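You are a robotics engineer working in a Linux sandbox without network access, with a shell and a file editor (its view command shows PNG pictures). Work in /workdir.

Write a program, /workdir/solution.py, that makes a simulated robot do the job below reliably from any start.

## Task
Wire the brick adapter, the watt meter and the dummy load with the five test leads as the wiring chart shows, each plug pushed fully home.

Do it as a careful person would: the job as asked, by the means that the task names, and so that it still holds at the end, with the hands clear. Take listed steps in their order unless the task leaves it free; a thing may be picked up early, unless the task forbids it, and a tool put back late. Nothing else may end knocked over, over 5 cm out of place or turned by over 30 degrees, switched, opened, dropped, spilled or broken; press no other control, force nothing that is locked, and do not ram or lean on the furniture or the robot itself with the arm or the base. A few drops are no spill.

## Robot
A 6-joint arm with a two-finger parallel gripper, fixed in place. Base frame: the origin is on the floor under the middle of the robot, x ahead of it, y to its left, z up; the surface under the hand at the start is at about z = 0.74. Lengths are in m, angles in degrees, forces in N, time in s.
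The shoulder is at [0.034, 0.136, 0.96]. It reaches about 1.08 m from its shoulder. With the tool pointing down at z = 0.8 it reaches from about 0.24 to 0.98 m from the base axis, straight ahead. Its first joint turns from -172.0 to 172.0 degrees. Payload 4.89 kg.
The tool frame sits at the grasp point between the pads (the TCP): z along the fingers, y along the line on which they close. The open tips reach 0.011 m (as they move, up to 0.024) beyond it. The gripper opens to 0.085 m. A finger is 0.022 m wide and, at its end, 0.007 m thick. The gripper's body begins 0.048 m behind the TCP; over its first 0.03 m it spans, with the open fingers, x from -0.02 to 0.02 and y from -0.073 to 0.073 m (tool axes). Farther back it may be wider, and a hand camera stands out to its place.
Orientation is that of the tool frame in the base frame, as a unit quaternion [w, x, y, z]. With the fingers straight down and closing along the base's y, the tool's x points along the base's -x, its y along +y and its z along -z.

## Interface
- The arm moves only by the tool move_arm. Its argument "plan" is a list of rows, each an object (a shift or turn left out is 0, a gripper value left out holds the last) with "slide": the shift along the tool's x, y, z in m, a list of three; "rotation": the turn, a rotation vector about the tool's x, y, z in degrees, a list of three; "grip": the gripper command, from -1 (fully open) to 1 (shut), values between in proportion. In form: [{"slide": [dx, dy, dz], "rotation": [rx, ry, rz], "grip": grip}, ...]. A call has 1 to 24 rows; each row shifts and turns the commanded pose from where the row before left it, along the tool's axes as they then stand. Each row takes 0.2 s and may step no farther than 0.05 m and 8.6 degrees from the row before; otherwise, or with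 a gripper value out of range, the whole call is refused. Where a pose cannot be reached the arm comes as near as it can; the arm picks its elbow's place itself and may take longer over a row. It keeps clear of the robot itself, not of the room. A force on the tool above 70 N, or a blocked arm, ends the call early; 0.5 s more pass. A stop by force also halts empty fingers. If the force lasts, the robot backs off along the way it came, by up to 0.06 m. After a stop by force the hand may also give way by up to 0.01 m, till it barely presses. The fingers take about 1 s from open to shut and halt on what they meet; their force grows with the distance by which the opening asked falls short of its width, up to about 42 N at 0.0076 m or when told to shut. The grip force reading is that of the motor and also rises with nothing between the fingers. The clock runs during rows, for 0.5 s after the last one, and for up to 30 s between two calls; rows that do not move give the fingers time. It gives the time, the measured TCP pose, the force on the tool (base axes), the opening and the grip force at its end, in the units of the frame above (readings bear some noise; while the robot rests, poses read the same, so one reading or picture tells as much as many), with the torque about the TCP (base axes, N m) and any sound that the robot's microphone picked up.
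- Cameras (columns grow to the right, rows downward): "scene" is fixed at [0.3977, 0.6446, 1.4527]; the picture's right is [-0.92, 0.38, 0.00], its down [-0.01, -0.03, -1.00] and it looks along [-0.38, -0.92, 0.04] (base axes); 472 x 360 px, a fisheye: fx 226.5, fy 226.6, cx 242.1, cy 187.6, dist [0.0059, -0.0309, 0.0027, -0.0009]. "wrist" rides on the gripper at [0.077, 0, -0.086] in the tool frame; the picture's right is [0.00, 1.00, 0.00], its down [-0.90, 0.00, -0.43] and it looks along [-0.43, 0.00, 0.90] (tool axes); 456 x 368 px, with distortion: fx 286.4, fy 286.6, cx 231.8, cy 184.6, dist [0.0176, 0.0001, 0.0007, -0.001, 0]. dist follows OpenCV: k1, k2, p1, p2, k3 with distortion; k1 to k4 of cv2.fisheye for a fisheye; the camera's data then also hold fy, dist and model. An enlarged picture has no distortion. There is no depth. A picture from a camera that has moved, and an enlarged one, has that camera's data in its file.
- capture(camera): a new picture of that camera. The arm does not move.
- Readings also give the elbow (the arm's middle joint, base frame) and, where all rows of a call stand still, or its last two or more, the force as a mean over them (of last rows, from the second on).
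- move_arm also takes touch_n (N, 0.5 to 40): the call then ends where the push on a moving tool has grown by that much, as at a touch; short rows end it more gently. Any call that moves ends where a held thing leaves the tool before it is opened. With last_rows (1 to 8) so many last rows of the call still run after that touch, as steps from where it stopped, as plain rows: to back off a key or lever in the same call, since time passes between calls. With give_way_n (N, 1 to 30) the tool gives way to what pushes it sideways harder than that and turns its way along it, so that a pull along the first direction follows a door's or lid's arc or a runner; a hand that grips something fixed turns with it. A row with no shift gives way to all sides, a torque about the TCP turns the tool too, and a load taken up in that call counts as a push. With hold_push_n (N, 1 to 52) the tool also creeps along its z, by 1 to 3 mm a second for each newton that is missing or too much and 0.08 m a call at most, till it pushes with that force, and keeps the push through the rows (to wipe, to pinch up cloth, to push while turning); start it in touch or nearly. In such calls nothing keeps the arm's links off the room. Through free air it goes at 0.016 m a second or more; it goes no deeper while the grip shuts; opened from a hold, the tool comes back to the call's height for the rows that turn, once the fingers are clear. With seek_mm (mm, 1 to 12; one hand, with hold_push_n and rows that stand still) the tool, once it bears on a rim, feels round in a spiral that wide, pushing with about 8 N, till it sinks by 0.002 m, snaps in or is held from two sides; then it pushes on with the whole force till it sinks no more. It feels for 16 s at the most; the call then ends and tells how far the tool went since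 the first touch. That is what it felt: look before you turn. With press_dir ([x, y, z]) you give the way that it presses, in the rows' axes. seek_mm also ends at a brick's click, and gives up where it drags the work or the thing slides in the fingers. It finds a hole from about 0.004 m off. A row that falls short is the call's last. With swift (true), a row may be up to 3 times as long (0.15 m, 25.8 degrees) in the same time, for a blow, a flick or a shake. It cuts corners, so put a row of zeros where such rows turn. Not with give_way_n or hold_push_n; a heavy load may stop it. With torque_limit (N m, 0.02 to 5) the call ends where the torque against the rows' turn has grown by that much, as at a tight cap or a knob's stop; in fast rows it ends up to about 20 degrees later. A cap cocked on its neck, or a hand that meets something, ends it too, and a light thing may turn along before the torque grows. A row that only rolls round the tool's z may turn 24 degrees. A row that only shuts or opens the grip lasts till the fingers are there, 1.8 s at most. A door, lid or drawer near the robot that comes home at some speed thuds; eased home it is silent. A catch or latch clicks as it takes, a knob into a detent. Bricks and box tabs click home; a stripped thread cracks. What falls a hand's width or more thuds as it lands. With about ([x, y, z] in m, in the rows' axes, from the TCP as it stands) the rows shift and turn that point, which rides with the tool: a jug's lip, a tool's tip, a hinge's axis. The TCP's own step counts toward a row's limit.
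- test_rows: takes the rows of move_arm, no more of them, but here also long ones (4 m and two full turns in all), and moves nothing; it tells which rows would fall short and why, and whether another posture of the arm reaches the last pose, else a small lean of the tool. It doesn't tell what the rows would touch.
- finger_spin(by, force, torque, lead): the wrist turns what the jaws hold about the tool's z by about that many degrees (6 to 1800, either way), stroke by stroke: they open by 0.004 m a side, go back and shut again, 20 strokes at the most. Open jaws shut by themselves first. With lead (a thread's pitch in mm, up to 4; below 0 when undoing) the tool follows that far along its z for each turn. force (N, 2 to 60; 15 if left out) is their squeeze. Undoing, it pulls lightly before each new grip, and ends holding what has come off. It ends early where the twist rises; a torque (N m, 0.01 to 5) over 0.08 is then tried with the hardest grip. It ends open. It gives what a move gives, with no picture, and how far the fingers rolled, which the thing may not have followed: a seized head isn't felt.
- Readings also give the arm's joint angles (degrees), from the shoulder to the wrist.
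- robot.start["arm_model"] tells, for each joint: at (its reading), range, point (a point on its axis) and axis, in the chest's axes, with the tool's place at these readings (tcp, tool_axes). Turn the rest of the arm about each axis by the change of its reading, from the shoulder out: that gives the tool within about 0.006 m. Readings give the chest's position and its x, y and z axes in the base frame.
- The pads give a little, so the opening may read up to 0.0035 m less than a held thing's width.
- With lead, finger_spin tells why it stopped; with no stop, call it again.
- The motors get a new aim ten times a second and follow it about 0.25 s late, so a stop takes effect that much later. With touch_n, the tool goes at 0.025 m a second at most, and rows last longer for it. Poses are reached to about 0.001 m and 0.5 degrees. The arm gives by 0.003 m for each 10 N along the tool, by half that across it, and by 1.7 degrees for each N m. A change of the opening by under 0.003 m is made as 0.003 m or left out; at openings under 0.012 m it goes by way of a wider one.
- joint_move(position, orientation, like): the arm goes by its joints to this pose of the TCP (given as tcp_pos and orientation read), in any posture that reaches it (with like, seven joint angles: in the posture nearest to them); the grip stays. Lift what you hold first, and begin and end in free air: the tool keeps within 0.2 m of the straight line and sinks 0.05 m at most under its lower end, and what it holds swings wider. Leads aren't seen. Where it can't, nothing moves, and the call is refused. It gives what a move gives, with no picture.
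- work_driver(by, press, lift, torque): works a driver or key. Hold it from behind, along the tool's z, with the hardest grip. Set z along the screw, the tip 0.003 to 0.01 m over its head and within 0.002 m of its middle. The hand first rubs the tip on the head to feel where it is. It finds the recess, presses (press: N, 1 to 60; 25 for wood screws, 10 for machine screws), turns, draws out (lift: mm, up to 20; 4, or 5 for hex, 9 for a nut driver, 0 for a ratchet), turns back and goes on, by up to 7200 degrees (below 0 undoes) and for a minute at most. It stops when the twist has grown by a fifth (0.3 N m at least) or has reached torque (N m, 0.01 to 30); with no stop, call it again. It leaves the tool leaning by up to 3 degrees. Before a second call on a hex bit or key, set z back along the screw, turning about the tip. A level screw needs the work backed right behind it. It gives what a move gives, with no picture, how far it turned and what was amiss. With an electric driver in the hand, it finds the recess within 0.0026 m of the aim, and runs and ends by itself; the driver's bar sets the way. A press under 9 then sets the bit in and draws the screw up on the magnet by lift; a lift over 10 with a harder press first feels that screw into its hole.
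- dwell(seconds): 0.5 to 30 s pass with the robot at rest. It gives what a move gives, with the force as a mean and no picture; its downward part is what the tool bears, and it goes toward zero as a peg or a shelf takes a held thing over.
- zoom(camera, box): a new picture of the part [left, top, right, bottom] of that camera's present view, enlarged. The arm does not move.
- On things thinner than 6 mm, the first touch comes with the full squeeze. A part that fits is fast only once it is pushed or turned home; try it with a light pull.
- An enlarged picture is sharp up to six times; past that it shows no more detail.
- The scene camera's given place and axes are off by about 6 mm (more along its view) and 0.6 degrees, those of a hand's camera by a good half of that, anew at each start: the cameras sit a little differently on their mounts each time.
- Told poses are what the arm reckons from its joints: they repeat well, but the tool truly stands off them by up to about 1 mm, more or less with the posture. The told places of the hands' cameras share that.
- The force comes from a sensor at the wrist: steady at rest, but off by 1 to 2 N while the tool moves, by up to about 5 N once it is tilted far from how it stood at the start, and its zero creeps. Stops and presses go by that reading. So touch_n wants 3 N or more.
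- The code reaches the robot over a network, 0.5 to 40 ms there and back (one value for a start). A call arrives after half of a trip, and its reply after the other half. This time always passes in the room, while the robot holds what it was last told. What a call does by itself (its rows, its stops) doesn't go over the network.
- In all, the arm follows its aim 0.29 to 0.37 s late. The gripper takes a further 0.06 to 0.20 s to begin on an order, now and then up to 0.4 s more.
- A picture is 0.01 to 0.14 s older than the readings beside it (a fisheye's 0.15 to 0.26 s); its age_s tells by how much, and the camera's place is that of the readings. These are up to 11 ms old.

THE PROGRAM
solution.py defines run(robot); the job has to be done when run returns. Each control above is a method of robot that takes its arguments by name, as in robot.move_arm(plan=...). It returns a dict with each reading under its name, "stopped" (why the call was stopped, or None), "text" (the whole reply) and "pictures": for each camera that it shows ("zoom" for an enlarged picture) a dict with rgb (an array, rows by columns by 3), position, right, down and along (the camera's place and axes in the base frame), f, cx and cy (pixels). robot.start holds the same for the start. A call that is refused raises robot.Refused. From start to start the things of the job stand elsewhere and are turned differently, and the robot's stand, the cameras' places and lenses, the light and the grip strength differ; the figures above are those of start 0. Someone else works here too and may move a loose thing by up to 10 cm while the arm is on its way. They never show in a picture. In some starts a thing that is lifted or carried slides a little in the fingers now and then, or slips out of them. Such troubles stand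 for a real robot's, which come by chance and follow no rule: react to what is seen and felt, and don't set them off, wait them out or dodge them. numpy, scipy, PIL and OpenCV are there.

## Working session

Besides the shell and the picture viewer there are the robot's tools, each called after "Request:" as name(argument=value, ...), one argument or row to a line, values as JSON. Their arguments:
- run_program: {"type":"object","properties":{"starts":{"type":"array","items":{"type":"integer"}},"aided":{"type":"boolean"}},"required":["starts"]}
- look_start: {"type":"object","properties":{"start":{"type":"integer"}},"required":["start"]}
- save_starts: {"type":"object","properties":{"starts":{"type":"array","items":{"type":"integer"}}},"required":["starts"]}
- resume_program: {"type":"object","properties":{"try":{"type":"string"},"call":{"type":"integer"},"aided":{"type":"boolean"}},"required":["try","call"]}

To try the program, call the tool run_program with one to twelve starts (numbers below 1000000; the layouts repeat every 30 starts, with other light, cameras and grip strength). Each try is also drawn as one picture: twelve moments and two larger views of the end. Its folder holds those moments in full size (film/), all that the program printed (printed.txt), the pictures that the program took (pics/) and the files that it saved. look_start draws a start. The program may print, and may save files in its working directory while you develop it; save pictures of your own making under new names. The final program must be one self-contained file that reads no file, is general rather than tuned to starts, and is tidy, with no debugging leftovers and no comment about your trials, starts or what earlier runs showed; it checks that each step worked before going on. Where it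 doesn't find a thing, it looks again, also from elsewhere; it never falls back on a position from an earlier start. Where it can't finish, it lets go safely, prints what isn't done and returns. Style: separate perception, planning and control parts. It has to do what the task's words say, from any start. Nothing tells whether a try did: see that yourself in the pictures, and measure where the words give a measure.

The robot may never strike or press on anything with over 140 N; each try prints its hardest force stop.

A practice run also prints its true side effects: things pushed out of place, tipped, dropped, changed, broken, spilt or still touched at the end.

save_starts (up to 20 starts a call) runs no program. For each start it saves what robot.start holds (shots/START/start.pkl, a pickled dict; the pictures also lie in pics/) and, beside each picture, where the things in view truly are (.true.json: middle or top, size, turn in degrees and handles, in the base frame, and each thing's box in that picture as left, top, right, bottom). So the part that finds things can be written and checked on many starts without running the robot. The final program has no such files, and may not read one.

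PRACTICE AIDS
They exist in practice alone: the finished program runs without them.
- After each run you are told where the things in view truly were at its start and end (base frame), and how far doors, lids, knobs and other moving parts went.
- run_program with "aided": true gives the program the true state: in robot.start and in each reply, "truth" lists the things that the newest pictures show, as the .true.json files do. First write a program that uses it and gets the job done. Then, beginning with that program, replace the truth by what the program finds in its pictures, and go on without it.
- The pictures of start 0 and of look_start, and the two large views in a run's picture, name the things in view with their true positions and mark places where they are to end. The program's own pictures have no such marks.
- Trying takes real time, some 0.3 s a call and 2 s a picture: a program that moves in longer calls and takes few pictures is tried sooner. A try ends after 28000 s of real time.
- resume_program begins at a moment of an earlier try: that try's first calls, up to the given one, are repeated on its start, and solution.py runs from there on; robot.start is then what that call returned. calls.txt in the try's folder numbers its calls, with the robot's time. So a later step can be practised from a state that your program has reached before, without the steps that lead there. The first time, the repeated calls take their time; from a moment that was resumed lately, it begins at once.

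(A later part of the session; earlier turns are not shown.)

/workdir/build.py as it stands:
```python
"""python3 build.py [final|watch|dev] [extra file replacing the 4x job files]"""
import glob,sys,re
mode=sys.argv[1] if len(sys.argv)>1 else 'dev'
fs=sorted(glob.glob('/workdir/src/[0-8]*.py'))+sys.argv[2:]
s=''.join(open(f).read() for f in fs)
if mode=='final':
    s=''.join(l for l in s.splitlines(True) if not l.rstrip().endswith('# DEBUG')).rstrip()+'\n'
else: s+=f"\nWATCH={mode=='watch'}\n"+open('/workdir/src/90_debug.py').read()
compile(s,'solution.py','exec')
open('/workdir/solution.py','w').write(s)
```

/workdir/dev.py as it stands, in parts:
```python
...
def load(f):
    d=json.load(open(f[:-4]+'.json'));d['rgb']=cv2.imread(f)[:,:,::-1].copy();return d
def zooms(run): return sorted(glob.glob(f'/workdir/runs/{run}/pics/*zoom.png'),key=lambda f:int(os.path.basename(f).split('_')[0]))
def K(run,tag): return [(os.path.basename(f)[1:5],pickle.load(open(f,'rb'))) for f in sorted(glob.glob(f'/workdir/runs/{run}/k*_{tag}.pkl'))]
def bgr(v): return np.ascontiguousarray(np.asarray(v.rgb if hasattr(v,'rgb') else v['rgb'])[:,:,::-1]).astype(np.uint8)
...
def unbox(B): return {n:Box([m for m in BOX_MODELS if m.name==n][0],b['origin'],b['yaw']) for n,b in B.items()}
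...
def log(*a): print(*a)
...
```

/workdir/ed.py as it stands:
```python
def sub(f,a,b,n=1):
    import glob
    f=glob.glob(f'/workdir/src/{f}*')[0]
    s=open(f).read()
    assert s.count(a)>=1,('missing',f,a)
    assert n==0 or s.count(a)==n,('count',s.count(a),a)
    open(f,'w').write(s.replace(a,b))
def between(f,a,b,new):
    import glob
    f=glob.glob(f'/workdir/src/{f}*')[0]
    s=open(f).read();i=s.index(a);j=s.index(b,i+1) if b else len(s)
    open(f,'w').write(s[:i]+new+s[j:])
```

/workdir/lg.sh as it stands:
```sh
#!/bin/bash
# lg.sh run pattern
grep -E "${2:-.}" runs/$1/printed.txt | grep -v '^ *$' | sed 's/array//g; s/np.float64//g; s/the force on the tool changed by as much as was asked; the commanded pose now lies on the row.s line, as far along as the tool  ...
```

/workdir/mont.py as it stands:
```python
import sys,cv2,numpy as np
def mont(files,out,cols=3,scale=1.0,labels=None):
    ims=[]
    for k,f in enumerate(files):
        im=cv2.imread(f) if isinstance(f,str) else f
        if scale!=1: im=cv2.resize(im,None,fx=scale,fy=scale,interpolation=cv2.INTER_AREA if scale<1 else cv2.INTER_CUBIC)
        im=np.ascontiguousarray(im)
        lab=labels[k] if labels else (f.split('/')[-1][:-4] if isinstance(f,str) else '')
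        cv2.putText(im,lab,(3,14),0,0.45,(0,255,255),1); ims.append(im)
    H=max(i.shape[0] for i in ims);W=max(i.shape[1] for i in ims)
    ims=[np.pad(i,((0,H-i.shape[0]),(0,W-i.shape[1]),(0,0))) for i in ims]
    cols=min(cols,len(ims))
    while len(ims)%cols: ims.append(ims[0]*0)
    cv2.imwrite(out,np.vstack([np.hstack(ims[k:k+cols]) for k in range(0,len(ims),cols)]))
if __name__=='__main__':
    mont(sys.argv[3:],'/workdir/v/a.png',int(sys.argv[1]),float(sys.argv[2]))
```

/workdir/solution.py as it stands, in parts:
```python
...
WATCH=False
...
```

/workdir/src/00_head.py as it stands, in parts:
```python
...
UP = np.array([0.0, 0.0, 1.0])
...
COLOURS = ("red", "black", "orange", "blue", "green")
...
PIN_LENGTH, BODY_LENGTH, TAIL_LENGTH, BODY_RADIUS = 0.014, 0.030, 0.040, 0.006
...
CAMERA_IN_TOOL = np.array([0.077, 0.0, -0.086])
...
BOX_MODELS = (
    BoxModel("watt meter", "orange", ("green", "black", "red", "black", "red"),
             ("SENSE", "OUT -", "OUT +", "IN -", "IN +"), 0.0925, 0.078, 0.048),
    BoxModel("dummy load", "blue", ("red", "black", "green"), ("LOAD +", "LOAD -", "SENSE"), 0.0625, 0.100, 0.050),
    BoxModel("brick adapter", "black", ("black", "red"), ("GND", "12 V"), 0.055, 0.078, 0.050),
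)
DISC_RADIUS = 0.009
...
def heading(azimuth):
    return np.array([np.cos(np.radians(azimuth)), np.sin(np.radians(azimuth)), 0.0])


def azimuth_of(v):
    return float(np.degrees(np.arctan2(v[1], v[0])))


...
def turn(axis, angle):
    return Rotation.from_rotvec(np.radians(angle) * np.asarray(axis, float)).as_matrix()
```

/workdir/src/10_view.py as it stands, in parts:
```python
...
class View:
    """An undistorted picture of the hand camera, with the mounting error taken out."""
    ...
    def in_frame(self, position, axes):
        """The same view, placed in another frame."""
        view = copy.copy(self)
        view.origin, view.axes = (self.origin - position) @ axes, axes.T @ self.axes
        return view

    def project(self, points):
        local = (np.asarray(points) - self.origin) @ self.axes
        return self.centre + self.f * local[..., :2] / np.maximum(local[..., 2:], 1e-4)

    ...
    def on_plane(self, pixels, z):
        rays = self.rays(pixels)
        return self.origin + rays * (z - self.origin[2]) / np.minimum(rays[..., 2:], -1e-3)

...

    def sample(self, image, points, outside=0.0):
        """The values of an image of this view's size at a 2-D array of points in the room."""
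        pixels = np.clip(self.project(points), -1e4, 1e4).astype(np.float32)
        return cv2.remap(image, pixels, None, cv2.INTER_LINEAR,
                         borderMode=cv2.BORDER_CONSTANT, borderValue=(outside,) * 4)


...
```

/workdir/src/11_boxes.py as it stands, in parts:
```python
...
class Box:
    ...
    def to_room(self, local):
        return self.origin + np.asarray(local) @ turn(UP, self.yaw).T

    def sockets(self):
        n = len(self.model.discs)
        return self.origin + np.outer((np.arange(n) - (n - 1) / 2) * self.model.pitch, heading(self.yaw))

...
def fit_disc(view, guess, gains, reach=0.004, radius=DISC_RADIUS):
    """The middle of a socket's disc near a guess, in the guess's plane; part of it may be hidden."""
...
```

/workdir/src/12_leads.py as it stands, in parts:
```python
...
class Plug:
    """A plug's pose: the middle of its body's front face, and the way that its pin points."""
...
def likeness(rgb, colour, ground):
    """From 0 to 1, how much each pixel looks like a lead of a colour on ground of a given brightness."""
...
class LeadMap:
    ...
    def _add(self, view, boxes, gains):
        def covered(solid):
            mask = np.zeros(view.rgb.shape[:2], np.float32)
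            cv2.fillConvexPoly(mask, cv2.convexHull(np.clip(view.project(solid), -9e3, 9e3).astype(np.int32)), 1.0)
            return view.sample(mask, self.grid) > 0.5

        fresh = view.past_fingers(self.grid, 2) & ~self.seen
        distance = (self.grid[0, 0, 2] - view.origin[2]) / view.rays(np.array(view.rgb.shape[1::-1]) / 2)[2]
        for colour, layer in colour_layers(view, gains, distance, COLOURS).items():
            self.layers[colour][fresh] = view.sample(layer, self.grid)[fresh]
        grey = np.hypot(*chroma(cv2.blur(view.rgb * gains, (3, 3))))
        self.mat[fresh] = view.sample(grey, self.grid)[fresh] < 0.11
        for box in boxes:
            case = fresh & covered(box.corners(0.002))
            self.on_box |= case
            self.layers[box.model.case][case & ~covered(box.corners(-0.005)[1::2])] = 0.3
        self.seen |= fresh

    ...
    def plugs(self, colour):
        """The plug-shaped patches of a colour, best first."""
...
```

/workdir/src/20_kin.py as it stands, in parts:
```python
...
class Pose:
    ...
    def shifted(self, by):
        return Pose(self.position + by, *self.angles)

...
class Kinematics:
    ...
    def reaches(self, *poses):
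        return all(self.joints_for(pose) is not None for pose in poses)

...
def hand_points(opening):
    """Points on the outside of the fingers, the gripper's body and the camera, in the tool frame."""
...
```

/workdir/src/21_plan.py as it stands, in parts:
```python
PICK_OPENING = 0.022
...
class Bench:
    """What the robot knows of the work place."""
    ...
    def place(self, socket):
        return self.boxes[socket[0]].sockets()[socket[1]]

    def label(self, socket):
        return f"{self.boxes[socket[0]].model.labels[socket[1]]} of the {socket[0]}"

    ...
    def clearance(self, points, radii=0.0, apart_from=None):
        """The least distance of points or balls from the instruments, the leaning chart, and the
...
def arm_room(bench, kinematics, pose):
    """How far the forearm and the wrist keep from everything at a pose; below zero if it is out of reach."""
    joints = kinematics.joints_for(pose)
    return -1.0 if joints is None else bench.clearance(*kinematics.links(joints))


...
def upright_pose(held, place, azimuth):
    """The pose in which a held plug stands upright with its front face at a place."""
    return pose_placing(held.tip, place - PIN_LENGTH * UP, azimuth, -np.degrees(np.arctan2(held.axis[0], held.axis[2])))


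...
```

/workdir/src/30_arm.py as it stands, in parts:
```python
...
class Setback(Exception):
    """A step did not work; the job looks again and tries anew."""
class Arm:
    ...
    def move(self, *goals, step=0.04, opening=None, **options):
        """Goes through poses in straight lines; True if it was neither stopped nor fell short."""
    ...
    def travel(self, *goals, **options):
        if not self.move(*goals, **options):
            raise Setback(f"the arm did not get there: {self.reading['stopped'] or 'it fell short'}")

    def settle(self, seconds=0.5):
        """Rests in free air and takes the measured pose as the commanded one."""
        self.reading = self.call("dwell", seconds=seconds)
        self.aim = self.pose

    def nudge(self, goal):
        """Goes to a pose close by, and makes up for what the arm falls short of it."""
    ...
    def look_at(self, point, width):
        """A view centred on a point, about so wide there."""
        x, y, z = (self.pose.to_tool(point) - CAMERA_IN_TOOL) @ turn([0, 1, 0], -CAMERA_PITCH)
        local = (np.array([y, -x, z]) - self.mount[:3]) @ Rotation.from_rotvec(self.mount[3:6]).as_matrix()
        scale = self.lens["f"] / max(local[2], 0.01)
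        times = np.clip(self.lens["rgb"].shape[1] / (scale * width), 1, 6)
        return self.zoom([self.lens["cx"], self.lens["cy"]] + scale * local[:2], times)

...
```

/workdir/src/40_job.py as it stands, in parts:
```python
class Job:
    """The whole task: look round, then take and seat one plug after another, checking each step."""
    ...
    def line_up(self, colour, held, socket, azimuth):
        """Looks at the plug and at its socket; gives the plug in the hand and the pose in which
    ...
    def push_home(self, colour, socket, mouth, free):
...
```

View /workdir/v/a.png

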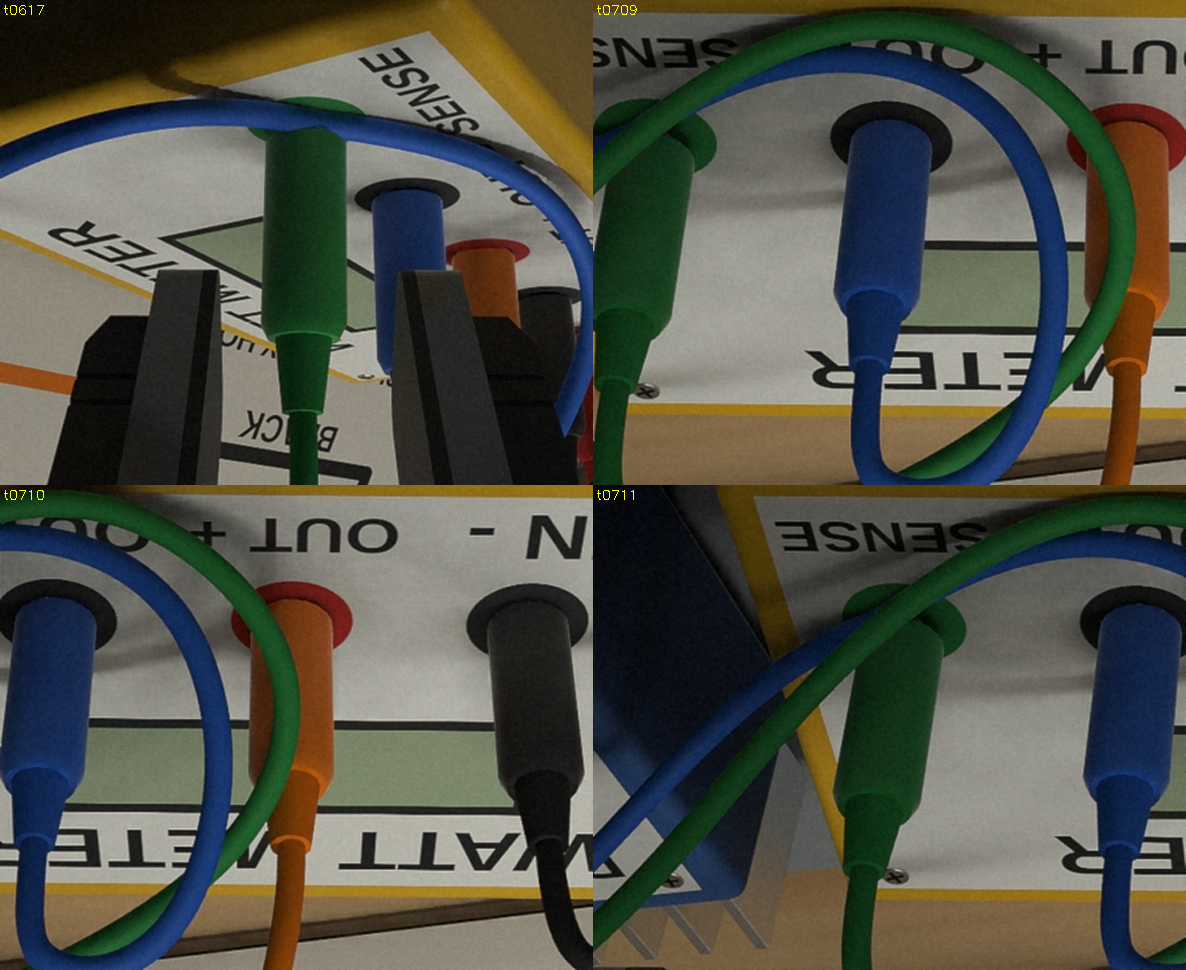

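```bash
cd /workdir && ls runs/014_start12/pics | head -6; ls runs/014_start12/pics | wc -l; cat >> dev.py <<'E'
def zoom_of(run):
    """call number -> picture file"""
    calls=[int(l.split()[0]) for l in open(f'/workdir/runs/{run}/calls.txt') if l.split()[-1]=='zoom']
    return dict(zip(calls,zooms(run)))
def socket_views(run):
    """per insertion: list of (n, View), place, gains, colour"""
    Z=zoom_of(run);out=[];cur=[]
    ev=sorted([(int(n),'h',d) for n,d in K(run,'hand')]+[(int(n),'s',d) for n,d in K(run,'seated')]+[(int(n),'v',0) for n,d in K(run,'stereo')],key=lambda e:e[0])
    for n,k,d in ev:
        if k=='h' and n+1 in Z: cur.append((n+1,View(load(Z[n+1]),d['mount'])))
        elif k=='s' and cur: out.append((cur,d['S'],d['g'],d['c']));cur=[]
        else: cur=[]
    return out
E
python3 - <<'E'
from dev import *
ims=[]
for run in ('014_start12','014_start7'):
  for V,S,g,c in socket_views(run):
    ims.append(np.vstack([cv2.putText(cv2.resize(bgr(v),None,fx=.4,fy=.4,interpolation=cv2.INTER_AREA),str(n),(2,12),0,.4,(0,255,255)) for n,v in (V[0],V[-1])]))
print(len(ims))
while len(ims)%7: ims.append(0*ims[0])
cv2.imwrite('v/a.png',np.vstack([np.hstack(ims[i:i+7]) for i in range(0,len(ims),7)]))
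E
```

```text
000_scene.json
000_scene.png
000_wrist.json
000_wrist.png
001_wrist.json
001_wrist.png
490
20
```

View /workdir/v/a.png

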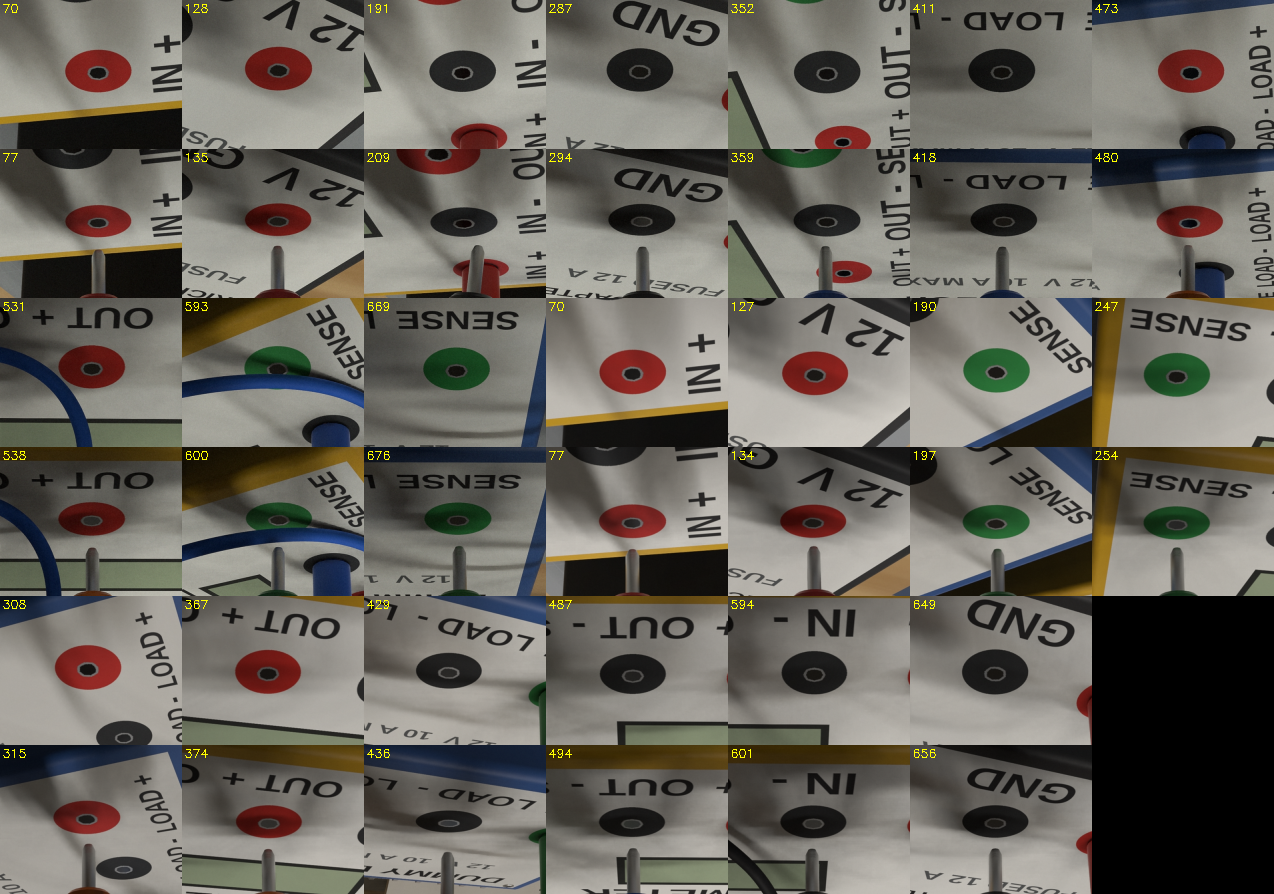

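```bash
cd /workdir && python3 - <<'E'
from ed import *
between('12_','def colour_layers','class LeadMap','''def disc_kernel(width):
    return cv2.getStructuringElement(cv2.MORPH_ELLIPSE, (2 * int(width / 2) + 1,) * 2)


def colour_layers(view, gains, distance, colours, glint=2.0):
    """The likeness to each colour of a view of leads at a distance, with glints of so many millimetres taken out."""
    millimetre = 0.001 * view.f / distance
    rgb = cv2.GaussianBlur(view.rgb * gains, (0, 0), max(0.7, 0.3 * millimetre))
    small = cv2.resize(rgb[..., 1], None, fx=1 / millimetre, fy=1 / millimetre, interpolation=cv2.INTER_AREA)
    small = cv2.morphologyEx(cv2.medianBlur(small, 5), cv2.MORPH_CLOSE, disc_kernel(27))
    ground = cv2.resize(small, rgb.shape[1::-1]) + 1
    return {colour: cv2.morphologyEx(likeness(rgb, colour, ground), cv2.MORPH_CLOSE,
                                     disc_kernel((2.5 if colour == "black" else 1.0) * glint * millimetre))
            for colour in colours}


def cable_over(view, socket, height, gains):
    """The level direction of a cable that seems to cross a socket below a height; None if none does."""
    distance = np.linalg.norm(socket - view.origin)
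    millimetre = 0.001 * view.f / distance
    ring = np.array([heading(angle) for angle in range(0, 360, 20)])
    outline = view.project(socket + np.vstack([0.011 * ring, BODY_RADIUS * ring + height * UP]))
    zone = cv2.fillConvexPoly(np.zeros(view.rgb.shape[:2], np.uint8), cv2.convexHull(outline.astype(np.int32)), 1) > 0
    cable_over.last = [zone, 0 * zone]  # DEBUG
    for layer in colour_layers(view, gains, distance, COLOURS, 0.4).values():
        solid, bulky = (cv2.morphologyEx(np.uint8(layer > 0.5), cv2.MORPH_OPEN, disc_kernel(width * millimetre),
                                         borderValue=0) for width in (2.8, 6.0))
        strands, count = ndimage.label(solid > cv2.dilate(bulky, disc_kernel(2 * millimetre)))
        for strand in (strands == k + 1 for k in range(count)):
            if strand.sum() > 40 * millimetre ** 2: cable_over.last[1] += strand  # DEBUG
            if strand.sum() > 40 * millimetre ** 2 and strand[zone].any():
                points = view.on_plane(np.argwhere(strand)[:, ::-1], socket[2])
                return np.linalg.svd(points - points.mean(0), full_matrices=False)[2][0]
    return None


''')
E
cat > t7.py <<'E'
from dev import *
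ims=[];N=0;t=time.time()
for run in sorted(os.path.basename(r) for a in sys.argv[1:] for r in glob.glob(f'runs/{a}_start*')):
  for V,S,g,c in socket_views(run):
    n,v=V[-1];N+=1
    r=cable_over(v,S,.02,g);z,s=cable_over.last
    if r is not None or s.any():
        im=bgr(v)
        for m,col in ((z,(255,255,0)),(s,(0,255,255))): cv2.drawContours(im,cv2.findContours(m.astype(np.uint8),1,1)[0],-1,col,2)
        ims.append((r is None,cv2.putText(cv2.resize(im,None,fx=.33,fy=.33,interpolation=cv2.INTER_AREA),f"{run[9:]}:{n} {'' if r is None else 'X%d'%azimuth_of(r)}",(2,12),0,.4,(255,0,255))))
print(N,len(ims),sum(not a for a,b in ims),(time.time()-t)/N)
ims=[b for a,b in sorted(ims,key=lambda x:x[0])][:40]
while len(ims)%8: ims.append(0*ims[0])
cv2.imwrite('v/a.png',np.vstack([np.hstack(ims[i:i+8]) for i in range(0,len(ims),8)]))
E
python3 t7.py 012 014
```

```text
155 150 110 0.1574693864391696
```

View /workdir/v/a.png

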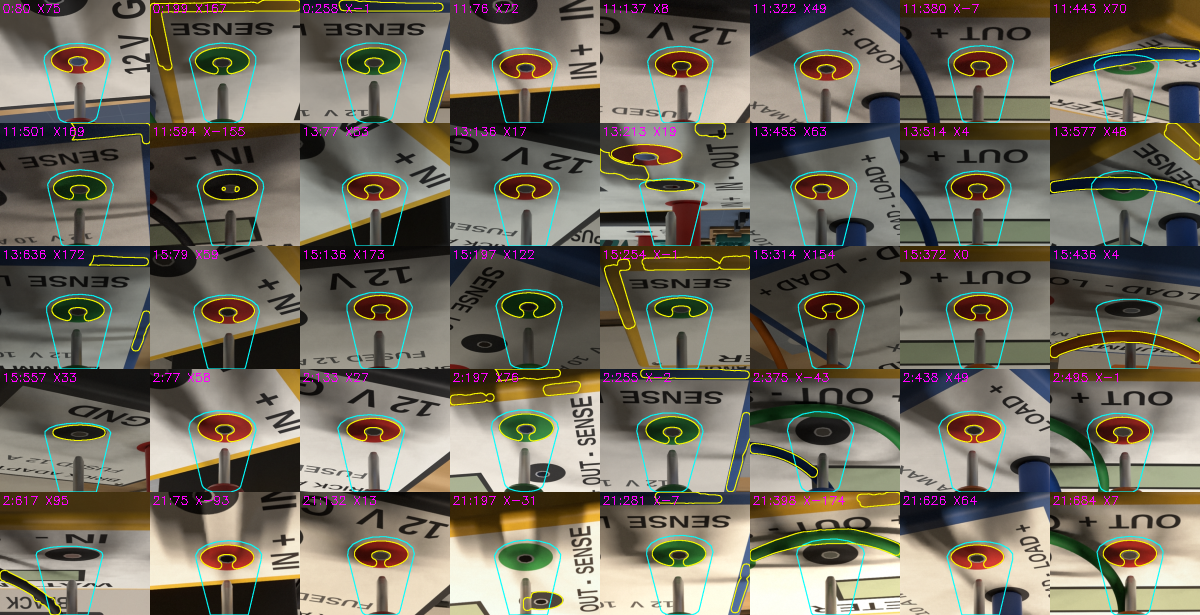

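```bash
cd /workdir && python3 - <<'E'
from ed import *
sub('12_','''colours, glint=2.0):
    """The likeness to each colour of a view of leads at a distance, with glints of so many millimetres taken out."""''','''colours, sheen=5.0):
    """The likeness to each colour of a view of leads at a distance. Glints are taken out, and on
    black a sheen of so many millimetres."""''')
sub('12_','(2.5 if colour == "black" else 1.0) * glint * millimetre','(sheen if colour == "black" else 2.0) * millimetre')
between('12_','def cable_over','class LeadMap','''def cable_over(view, sockets, number, height, gains):
    """The level direction of a cable that seems to cross one of a row of sockets below a height; None if none does."""
    socket, ring = sockets[number], np.array([heading(angle) for angle in range(0, 360, 20)])
    distance = np.linalg.norm(socket - view.origin)
    millimetre = 0.001 * view.f / distance
    zone = view.mask_of(socket + np.vstack([DISC_RADIUS * ring, 0.004 * ring + (height - 0.002) * UP]))
    zone = cv2.dilate(zone, disc_kernel(3.5 * millimetre)) > 0
    discs = cv2.dilate(sum(view.mask_of(place + DISC_RADIUS * ring) for place in sockets), disc_kernel(millimetre))
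    cable_over.last = [zone, 0 * zone]  # DEBUG
    for layer in colour_layers(view, gains, distance, COLOURS, 1.2).values():
        solid, bulky = (cv2.morphologyEx(np.uint8((layer > 0.5) & (discs == 0)), cv2.MORPH_OPEN,
                                         disc_kernel(width * millimetre), borderValue=0) for width in (2.4, 7.0))
        strands, count = ndimage.label(solid > cv2.dilate(bulky, disc_kernel(4 * millimetre)))
        for strand in (strands == k + 1 for k in range(count)):
            if strand.sum() > 45 * millimetre ** 2: cable_over.last[1] += strand  # DEBUG
            if strand.sum() > 45 * millimetre ** 2 and strand[zone].any():
                points = view.on_plane(np.argwhere(strand)[:, ::-1], socket[2])
                return np.linalg.svd(points - points.mean(0), full_matrices=False)[2][0]
    return None


''')
between('12_','        def covered(solid)','        fresh = view','''        def covered(solid):
            return view.sample(view.mask_of(solid), self.grid) > 0

''')
sub('10_','''    def sample(self''','''    def mask_of(self, points):
        """The pixels that the convex body around points covers."""
        outline = cv2.convexHull(np.clip(self.project(points), -9e3, 9e3).astype(np.int32))
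        return cv2.fillConvexPoly(np.zeros(self.rgb.shape[:2], np.uint8), outline, 1)

    def sample(self''')
E
python3 - <<'E'
s=open('t7.py').read()
s=s.replace("r=cable_over(v,S,.02,g)","""B=unbox([d for m,d in SV if int(m)<n][-1]['B']);so=min((b.sockets() for b in B.values()),key=lambda q:np.linalg.norm(q-S,axis=1).min());k=np.linalg.norm(so-S,axis=1).argmin()
    f=fit_disc(v,S,g,.007);so=so+(0 if f is None else f-so[k])
    r=cable_over(v,so,k,.018,g)""").replace("  for V,S,g,c","  SV=K(run,'survey')\n  for V,S,g,c")
open('t7.py','w').write(s)
E
python3 t7.py 012 014
```

```text
155 125 35 0.27040400966521233
```

View /workdir/v/a.png

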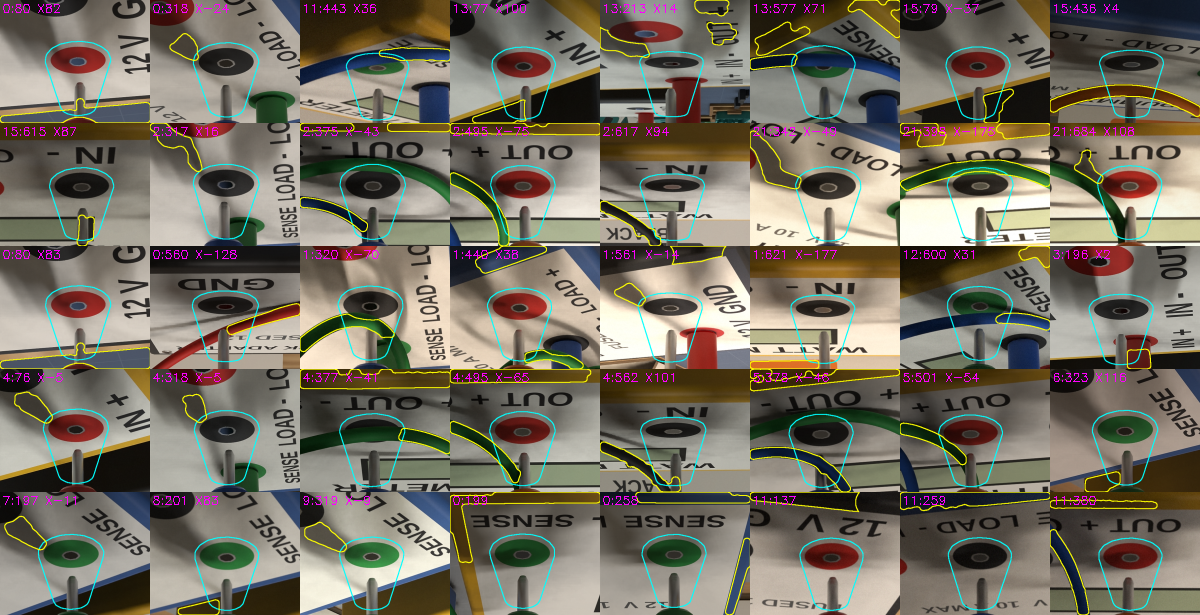

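```bash
cd /workdir && python3 - <<'E'
from ed import *
between('21_','def insertion_azimuths','@dataclass\nclass Delivery','''def room_at_socket(bench, pose, held, socket):
    """How far the hand and the held plug, standing upright near a socket, keep from the other plugs."""
    ring = BODY_RADIUS * np.array([heading(angle) for angle in range(0, 360, 30)])
    points = np.vstack([pose.to_room(hand_points(PICK_OPENING)), pose.to_room(held.face) + ring])
    points[:, 2] = np.maximum(points[:, 2], bench.place(socket)[2] + 0.01)
    return bench.clearance(points, apart_from=socket)


def plan_brush(bench, kinematics, pose, held, socket, way):
    """The end of the level stroke with which the held plug's pin pushes a cable farthest along a way."""
    strokes = [np.zeros(3)]
    for swerve in (0, 20, -20, 40, -40, 55, -55):
        for stroke in np.outer(np.arange(0.004, 0.033, 0.004), turn(UP, swerve) @ way):
            end = pose.shifted(stroke)
            if room_at_socket(bench, end, held, socket) < -0.002 or arm_room(bench, kinematics, end) < 0.003:
                break
            strokes.append(stroke)
    return pose.shifted(max(strokes, key=lambda stroke: stroke @ way))


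def insertion_azimuths(bench, kinematics, held, socket):
    """The sides from which the hand can work at a socket, each with the room that it has there."""
    found = {}
    for azimuth in bench.boxes[socket[0]].yaw + 90 + np.arange(-60, 81, 10):
        pose = upright_pose(held, bench.place(socket), azimuth)
        room = room_at_socket(bench, pose, held, socket)
        among_cables = any(np.linalg.norm((pose.to_room(CAMERA_IN_TOOL) - bench.place(other))[:2]) < 0.07
                           for other in bench.seated)
        if (room > 0.001 and not among_cables and arm_room(bench, kinematics, pose) > 0.01
                and kinematics.reaches(pose.shifted(0.07 * UP + 0.03 * heading(azimuth)))):
            found[azimuth] = min(room, 0.006)
    return found


''')
between('40_','    def enter','            arm.settle()\n            free','''    def clear_socket(self, held, socket, mouth):
        """Brushes aside, with the held plug's pin, a cable that would be pinched under the plug."""
        arm, low = self.arm, mouth.shifted(0.001 * UP)
        sockets = self.bench.boxes[socket[0]].sockets() + mouth.to_room(held.tip) - self.bench.place(socket)
        for _ in range(2):
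            arm.travel(mouth.shifted(0.004 * UP), step=0.008)
            cable = cable_over(arm.look_at(sockets[socket[1]], 0.06), sockets, socket[1], 0.018, self.gains)
            if cable is None:
                return
            arm.nudge(low)
            for way in (np.cross(UP, cable), np.cross(cable, UP)):
                arm.move(plan_brush(self.bench, self.kinematics, low, held, socket, way), step=0.005, touch_n=5)
                log("BRUSH", ((arm.pose.position - mouth.position) * 1000).round(1), arm.force); WATCH and arm.look_at(sockets[socket[1]], 0.1)  # DEBUG
                arm.travel(low, step=0.008)

    def enter(self, colour, held, socket, azimuth):
        """Feels the pin into the socket; gives the pose at its mouth and the free hand's force reading."""
        arm = self.arm
        held, mouth = self.line_up(colour, held, socket, azimuth)
        if mouth is None:
            raise Setback(f"{self.bench.label(socket)} is not where it was seen")
        arm.travel(mouth.shifted(0.035 * UP), step=0.01)
        self.clear_socket(held, socket, mouth)
        for offset in ((-0.4, 0), (-1.4, 0), (0.6, 0), (-0.4, 0.9), (-0.4, -0.9), (-2.5, 0), (1.7, 0)):
            arm.travel(mouth.shifted(0.005 * UP), step=0.008)
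''')
E
cat > mk5.py <<'E'
"""mk5.py run ncall(first hand keep) name number -> e5.py"""
from dev import *
run,n=sys.argv[1],int(sys.argv[2]);sock=(sys.argv[3],int(sys.argv[4]))
d=[d for m,d in K(run,'survey') if int(m)<n][-1];h=[d for m,d in K(run,'hand') if int(m)==n][0]
st=dict(B=d['B'],z=d['z'],wiring=d['wiring'],seated=d['seated'],mount=d['mount'],g=d['g'],held=h['held'],c=h['c'],az=h['P']['azimuth'])
open('e5.py','w').write(f'''

def run(robot):
    import pickle
    d = pickle.loads({pickle.dumps(st)!r})
    job = Job(robot); job.arm.mount = d['mount']; job.gains = d['g']
    job.bench = Bench({{n: Box([m for m in BOX_MODELS if m.name == n][0], b['origin'], b['yaw']) for n, b in d['B'].items()}}, d['z'], {{c: tuple(map(tuple, w)) for c, w in d['wiring'].items()}}, d['seated'])
    job.arm.settle()
    mouth, free = job.enter(d['c'], Plug(d['held']['face'], d['held']['axis']), {sock!r}, d['az'])
    job.push_home(d['c'], {sock!r}, mouth, free)
''')
E
python3 mk5.py 014_start12 592 'watt meter' 0; python3 build.py watch e5.py; sed -n '587,591p' runs/014_start12/calls.txt
```

```text
587 652.3 s move_arm
588 656.4 s move_arm
589 657.4 s dwell
590 657.4 s zoom
591 657.5 s zoom
```

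Request:
resume_program(
  try="014_start12",
  call=589,
  aided=true,
)

```text
start 12: the program ran to its end; ended at 734 s after 70 calls; force stops 0; side effects: none; picture: runs/015_start12/film.png
truly, at the start (base frame, m): red test lead middle [0.692, 0.254, 0.743]; red banana plug middle [0.879, 0.27, 0.746], turned 95.0 degrees; red banana plug middle [0.506, 0.237, 0.746], turned 95.0 degrees; black test lead middle [0.819, 0.174, 0.743]; black banana plug middle [1.006, 0.166, 0.746], turned 87.0 degrees; black banana plug middle [0.632, 0.183, 0.746], turned 87.0 degrees; orange test lead middle [0.696, 0.341, 0.743]; orange banana plug middle [0.884, 0.339, 0.746], turned 89.0 degrees; orange banana plug middle [0.509, 0.343, 0.746], turned 90.0 degrees; blue test lead middle [0.813, 0.219, 0.743]; blue banana plug middle [1.0, 0.214, 0.746], turned 88.0 degrees; blue banana plug middle [0.626, 0.225, 0.746], turned 88.0 degrees; green test lead middle [0.783, 0.313, 0.743]; green banana plug middle [0.968, 0.292, 0.746], turned 83.0 degrees; green banana plug middle [0.597, 0.333, 0.746], turned 85.0 degrees; dummy load middle [0.601, 0.084, 0.765], turned -179.0 degrees
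truly, at the end (base frame, m): red test lead middle [0.933, 0.041, 0.84]; red banana plug middle [0.853, 0.084, 0.801], turned 86.0 degrees; black test lead middle [0.912, 0.057, 0.852]; black banana plug middle [0.818, 0.091, 0.801], turned 104.0 degrees; orange test lead middle [0.682, 0.085, 0.878]; orange banana plug middle [0.784, 0.096, 0.801], turned 60.0 degrees; orange banana plug middle [0.565, 0.117, 0.803], turned 103.0 degrees; blue test lead middle [0.697, 0.106, 0.823]; blue banana plug middle [0.6, 0.117, 0.803], turned 26.0 degrees; blue banana plug middle [0.749, 0.102, 0.801], turned 94.0 degrees; green test lead middle [0.77, 0.162, 0.785]; green banana plug middle [0.737, 0.311, 0.746], turned 28.0 degrees; green banana plug middle [0.715, 0.108, 0.801], turned 72.0 degrees; watt meter middle [0.78, 0.074, 0.764], turned 170.0 degrees; dummy load middle [0.601, 0.084, 0.765], turned -179.0 degrees; brick adapter middle [0.975, 0.08, 0.765], turned 177.0 degrees
   push 16.0 [-3.5  0.1 18.3]
[61 722s]   push 16.0 [-3.  -0.4 24.4]
[62 723s]   push 15.9 [-3.1  1.1 30.2]
[63 724s]   push 15.7 [-2.7  0.1 34.2]
[64 725s]   push 15.6 [-3.7 -0.2 40.8]
[65 726s]   push 15.4 [-4.5 -0.7 47. ]
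[66 727s]   push 15.3 [-6.2 -0.9 53.2]
                                                                                                                                                                                                                                                                                                                                                                                                                                                                                                                                                                                                                                                                                                                                                                                                                                                                                                                                                                                                                                                                                                                                                                                                                                                                                                                                                                                                                                                                                                                                                                                                                                                                                                                                                                                                                                                                                                                                                                                                                                                                                                                                                                                                                                                                                        
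[70 734s] real 205.8747 cpu 6.1528
```

```bash
cd /workdir && ./lg.sh 015_start12 '.' 130 | head -36; python3 - <<'E'
from dev import *
Z=zooms('015_start12');print(len(Z))
os.system('python3 mont.py 4 .62 '+' '.join(Z[4:10]+Z[-2:]))
E
```

```text
[5 658s] held [16.32 0.73 50.04] [39.3 0.8] 0.8 ('err', ([-0.001 , 0.0007, 0.0011]), 74.0, 1)
[6 658s] socket (([0.03, 0.87, 0. ]), 'green', 'green')
[13 669s] BRUSH [-8.1 30.8 0.2] [-0.6 0.9 1.7]
[16 672s] BRUSH [ 7.2 -31.4 0.5] [-1.6 1.3 1.5]
[24 680s] BRUSH [-12.3 29.2 1.5] [-1.1 0.7 1. ]
[27 684s] BRUSH [ 12.8 -29.5 0.9] [-1.4 1.3 1.2]
[34 688s] held [16.16 0.22 50.53] [38.1 0.5] 0.75 ('err', ([-0.0007, 0.0007, 0.0004]), 74.0, 1)
[35 688s] socket (([0.27, 0.96, 0. ]), 'green', 'green')
[38 693s] feel [0.1 1. 1.8] [0.2 0.3 0.5]
[39 694s] feel [ 0.2 -0.7 0.1] [0.2 0. 0.8]
[40 695s] feel [-0.7 0.1 -1.8] [ 0.9 -0.3 1.6]
[41 696s] feel [-0.1 -0.3 -4.1] [ 1.1 -0.5 3.1]
[42 698s] feel [ 0.2 -0.1 -4.9] [ 0.5 -0.2 5.6]
[42 698s] entered (-0.4, 0)
[42 698s] push 10.6 [ 0.5 -0.2 5.6]
[43 698s] push 7.3 [ 0.6 -0.3 5.4]
[44 700s] push 6.3 [-0.5 0. 9.6]
[45 701s] push 5.5 [-1. -0.9 12.9]
[46 702s] push 4.5 [-1.7 -1.1 16.6]
[47 703s] heard snap
[47 703s] push 0.4 [ 0.6 1. 15.9]
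[48 704s] push 0.3 [-4.3 -0.3 23.3]
[49 705s] push 0.1 [-1.6 0. 28.7]
[53 710s] GAP green ('watt meter', 0) 0.0052 True ('err', ([-0.0004, 0.0016, 0.0004]), 73.0, 0)
[57 718s] SHOULDER 0.0052 0.0032
[57 718s] push 16.2 [0. 0. 0.]
[58 719s] push 16.1 [-1. -0.4 5.1]
[59 720s] push 16.0 [-1.9 0.9 11.8]
[60 721s] push 16.0 [-3.5 0.1 18.3]
[61 722s] push 16.0 [-3. -0.4 24.4]
[62 723s] push 15.9 [-3.1 1.1 30.2]
[63 724s] push 15.7 [-2.7 0.1 34.2]
[64 725s] push 15.6 [-3.7 -0.2 40.8]
[65 726s] push 15.4 [-4.5 -0.7 47. ]
[66 727s] push 15.3 [-6.2 -0.9 53.2]
[70 734s] real 205.8747 cpu 6.1528
15
```

View /workdir/v/a.png

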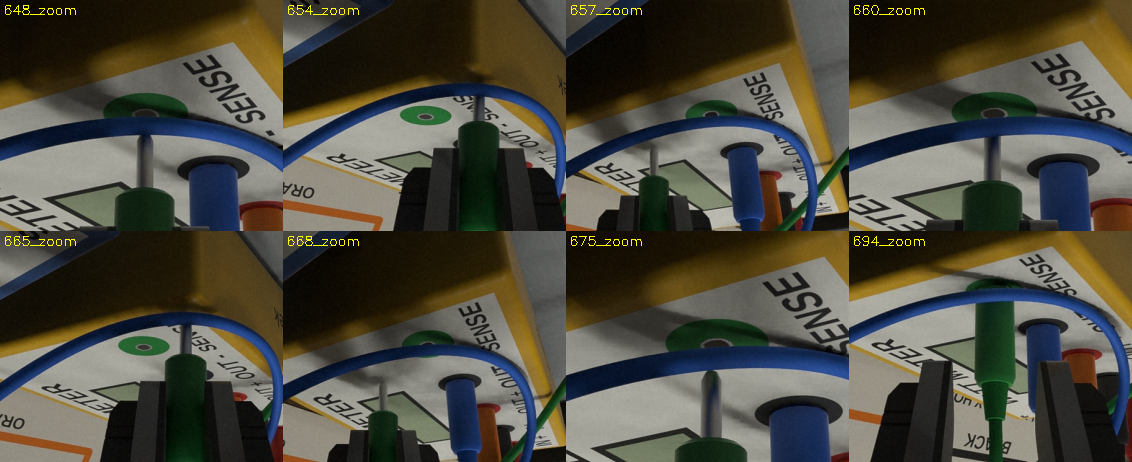

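```bash
cd /workdir && python3 - <<'E'
from ed import *
between('12_','def cable_over','class LeadMap','''def cable_ridges(view, socket, gains):
    """For each colour, how much each pixel near a socket looks like the middle of a cable."""
    distance = np.linalg.norm(socket - view.origin)
    millimetre, ridges = 0.001 * view.f / distance, []
    for layer in colour_layers(view, gains, distance, COLOURS, 1.2).values():
        narrow, wide = (cv2.GaussianBlur(layer, (0, 0), blur * millimetre) for blur in (1.3, 4.0))
        ridges.append(np.clip(2 * (narrow - wide), 0, 1))
    return ridges


def cable_over(views, heights, socket, gains):
    """The level way from a socket to a cable that a plug would pinch there; None if there is no such cable.
    The plug's face, which bears a cable down, is at the given heights in the views."""
    shapes = itertools.product(np.radians(range(0, 360, 10)), np.arange(0, 0.016, 0.001),
                               np.arange(0.002, 0.04, 0.002), (-16, -8, 0, 8, 16), (-0.4, 0, 0.4))
    angle, offset, height, bend, slope = np.array(list(shapes), np.float32).T.reshape(5, 36, -1)
    scores = 0.0
    for along in np.outer((-1, 1), np.linspace(0.006, 0.021, 6)).flat:
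        across = offset + bend * along ** 2
        x, y = across * np.cos(angle) - along * np.sin(angle), across * np.sin(angle) + along * np.cos(angle)
        seen = []
        for view, face, ridges in zip(views, heights, RIDGES):
            points = socket + np.stack([x, y, np.minimum(height, face - 0.002) + slope * along], -1)
            seen.append(view.sample(ridges, points))
        scores = scores + np.min(seen, 0) / 12
    best = np.unravel_index(scores.argmax(), scores.shape)[:2]
    cable_over.last = (scores.max(), offset[best] * 1000, height[best] * 1000, COLOURS[scores[best].argmax()])  # DEBUG
    return heading(np.degrees(angle[best])) if scores.max() > 0.6 and offset[best] < 0.0075 else None


'''.replace('RIDGES','ridge_maps').replace("    scores = 0.0\n","    ridge_maps, scores = [cable_ridges(view, socket, gains) for view in views], 0.0\n").replace("    return ridges\n","    return np.dstack(ridges)\n"))
E
cat > t7.py <<'E'
from dev import *
ims=[];N=0;t=time.time()
for run in sorted(os.path.basename(r) for a in sys.argv[1:] for r in glob.glob(f'runs/{a}_start*')):
  for V,S,g,c in socket_views(run):
    N+=1;vs=[]
    for n,v in V[:2]:
        f=fit_disc(v,S,g,.007);vs.append(v if f is None else v.in_frame(f-S,np.eye(3)))
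    r=cable_over(vs,(.06,.022),S,g);L=cable_over.last
    if L[0]>.35:
        ims.append((-L[0],cv2.putText(np.vstack([cv2.resize(bgr(v),None,fx=.33,fy=.33,interpolation=cv2.INTER_AREA) for v in vs]),f"{run[9:]}:{n} {L[0]:.2f} d{L[1]:.0f} h{L[2]:.0f}",(2,12),0,.4,(255,0,255))))
print(N,len(ims),(time.time()-t)/N)
ims=[b for a,b in sorted(ims,key=lambda x:x[0])][:24]
while len(ims)%8: ims.append(0*ims[0])
cv2.imwrite('v/a.png',np.vstack([np.hstack(ims[i:i+8]) for i in range(0,len(ims),8)]))
E
python3 t7.py 012 014
```

```text
155 139 0.7605541490739391
```

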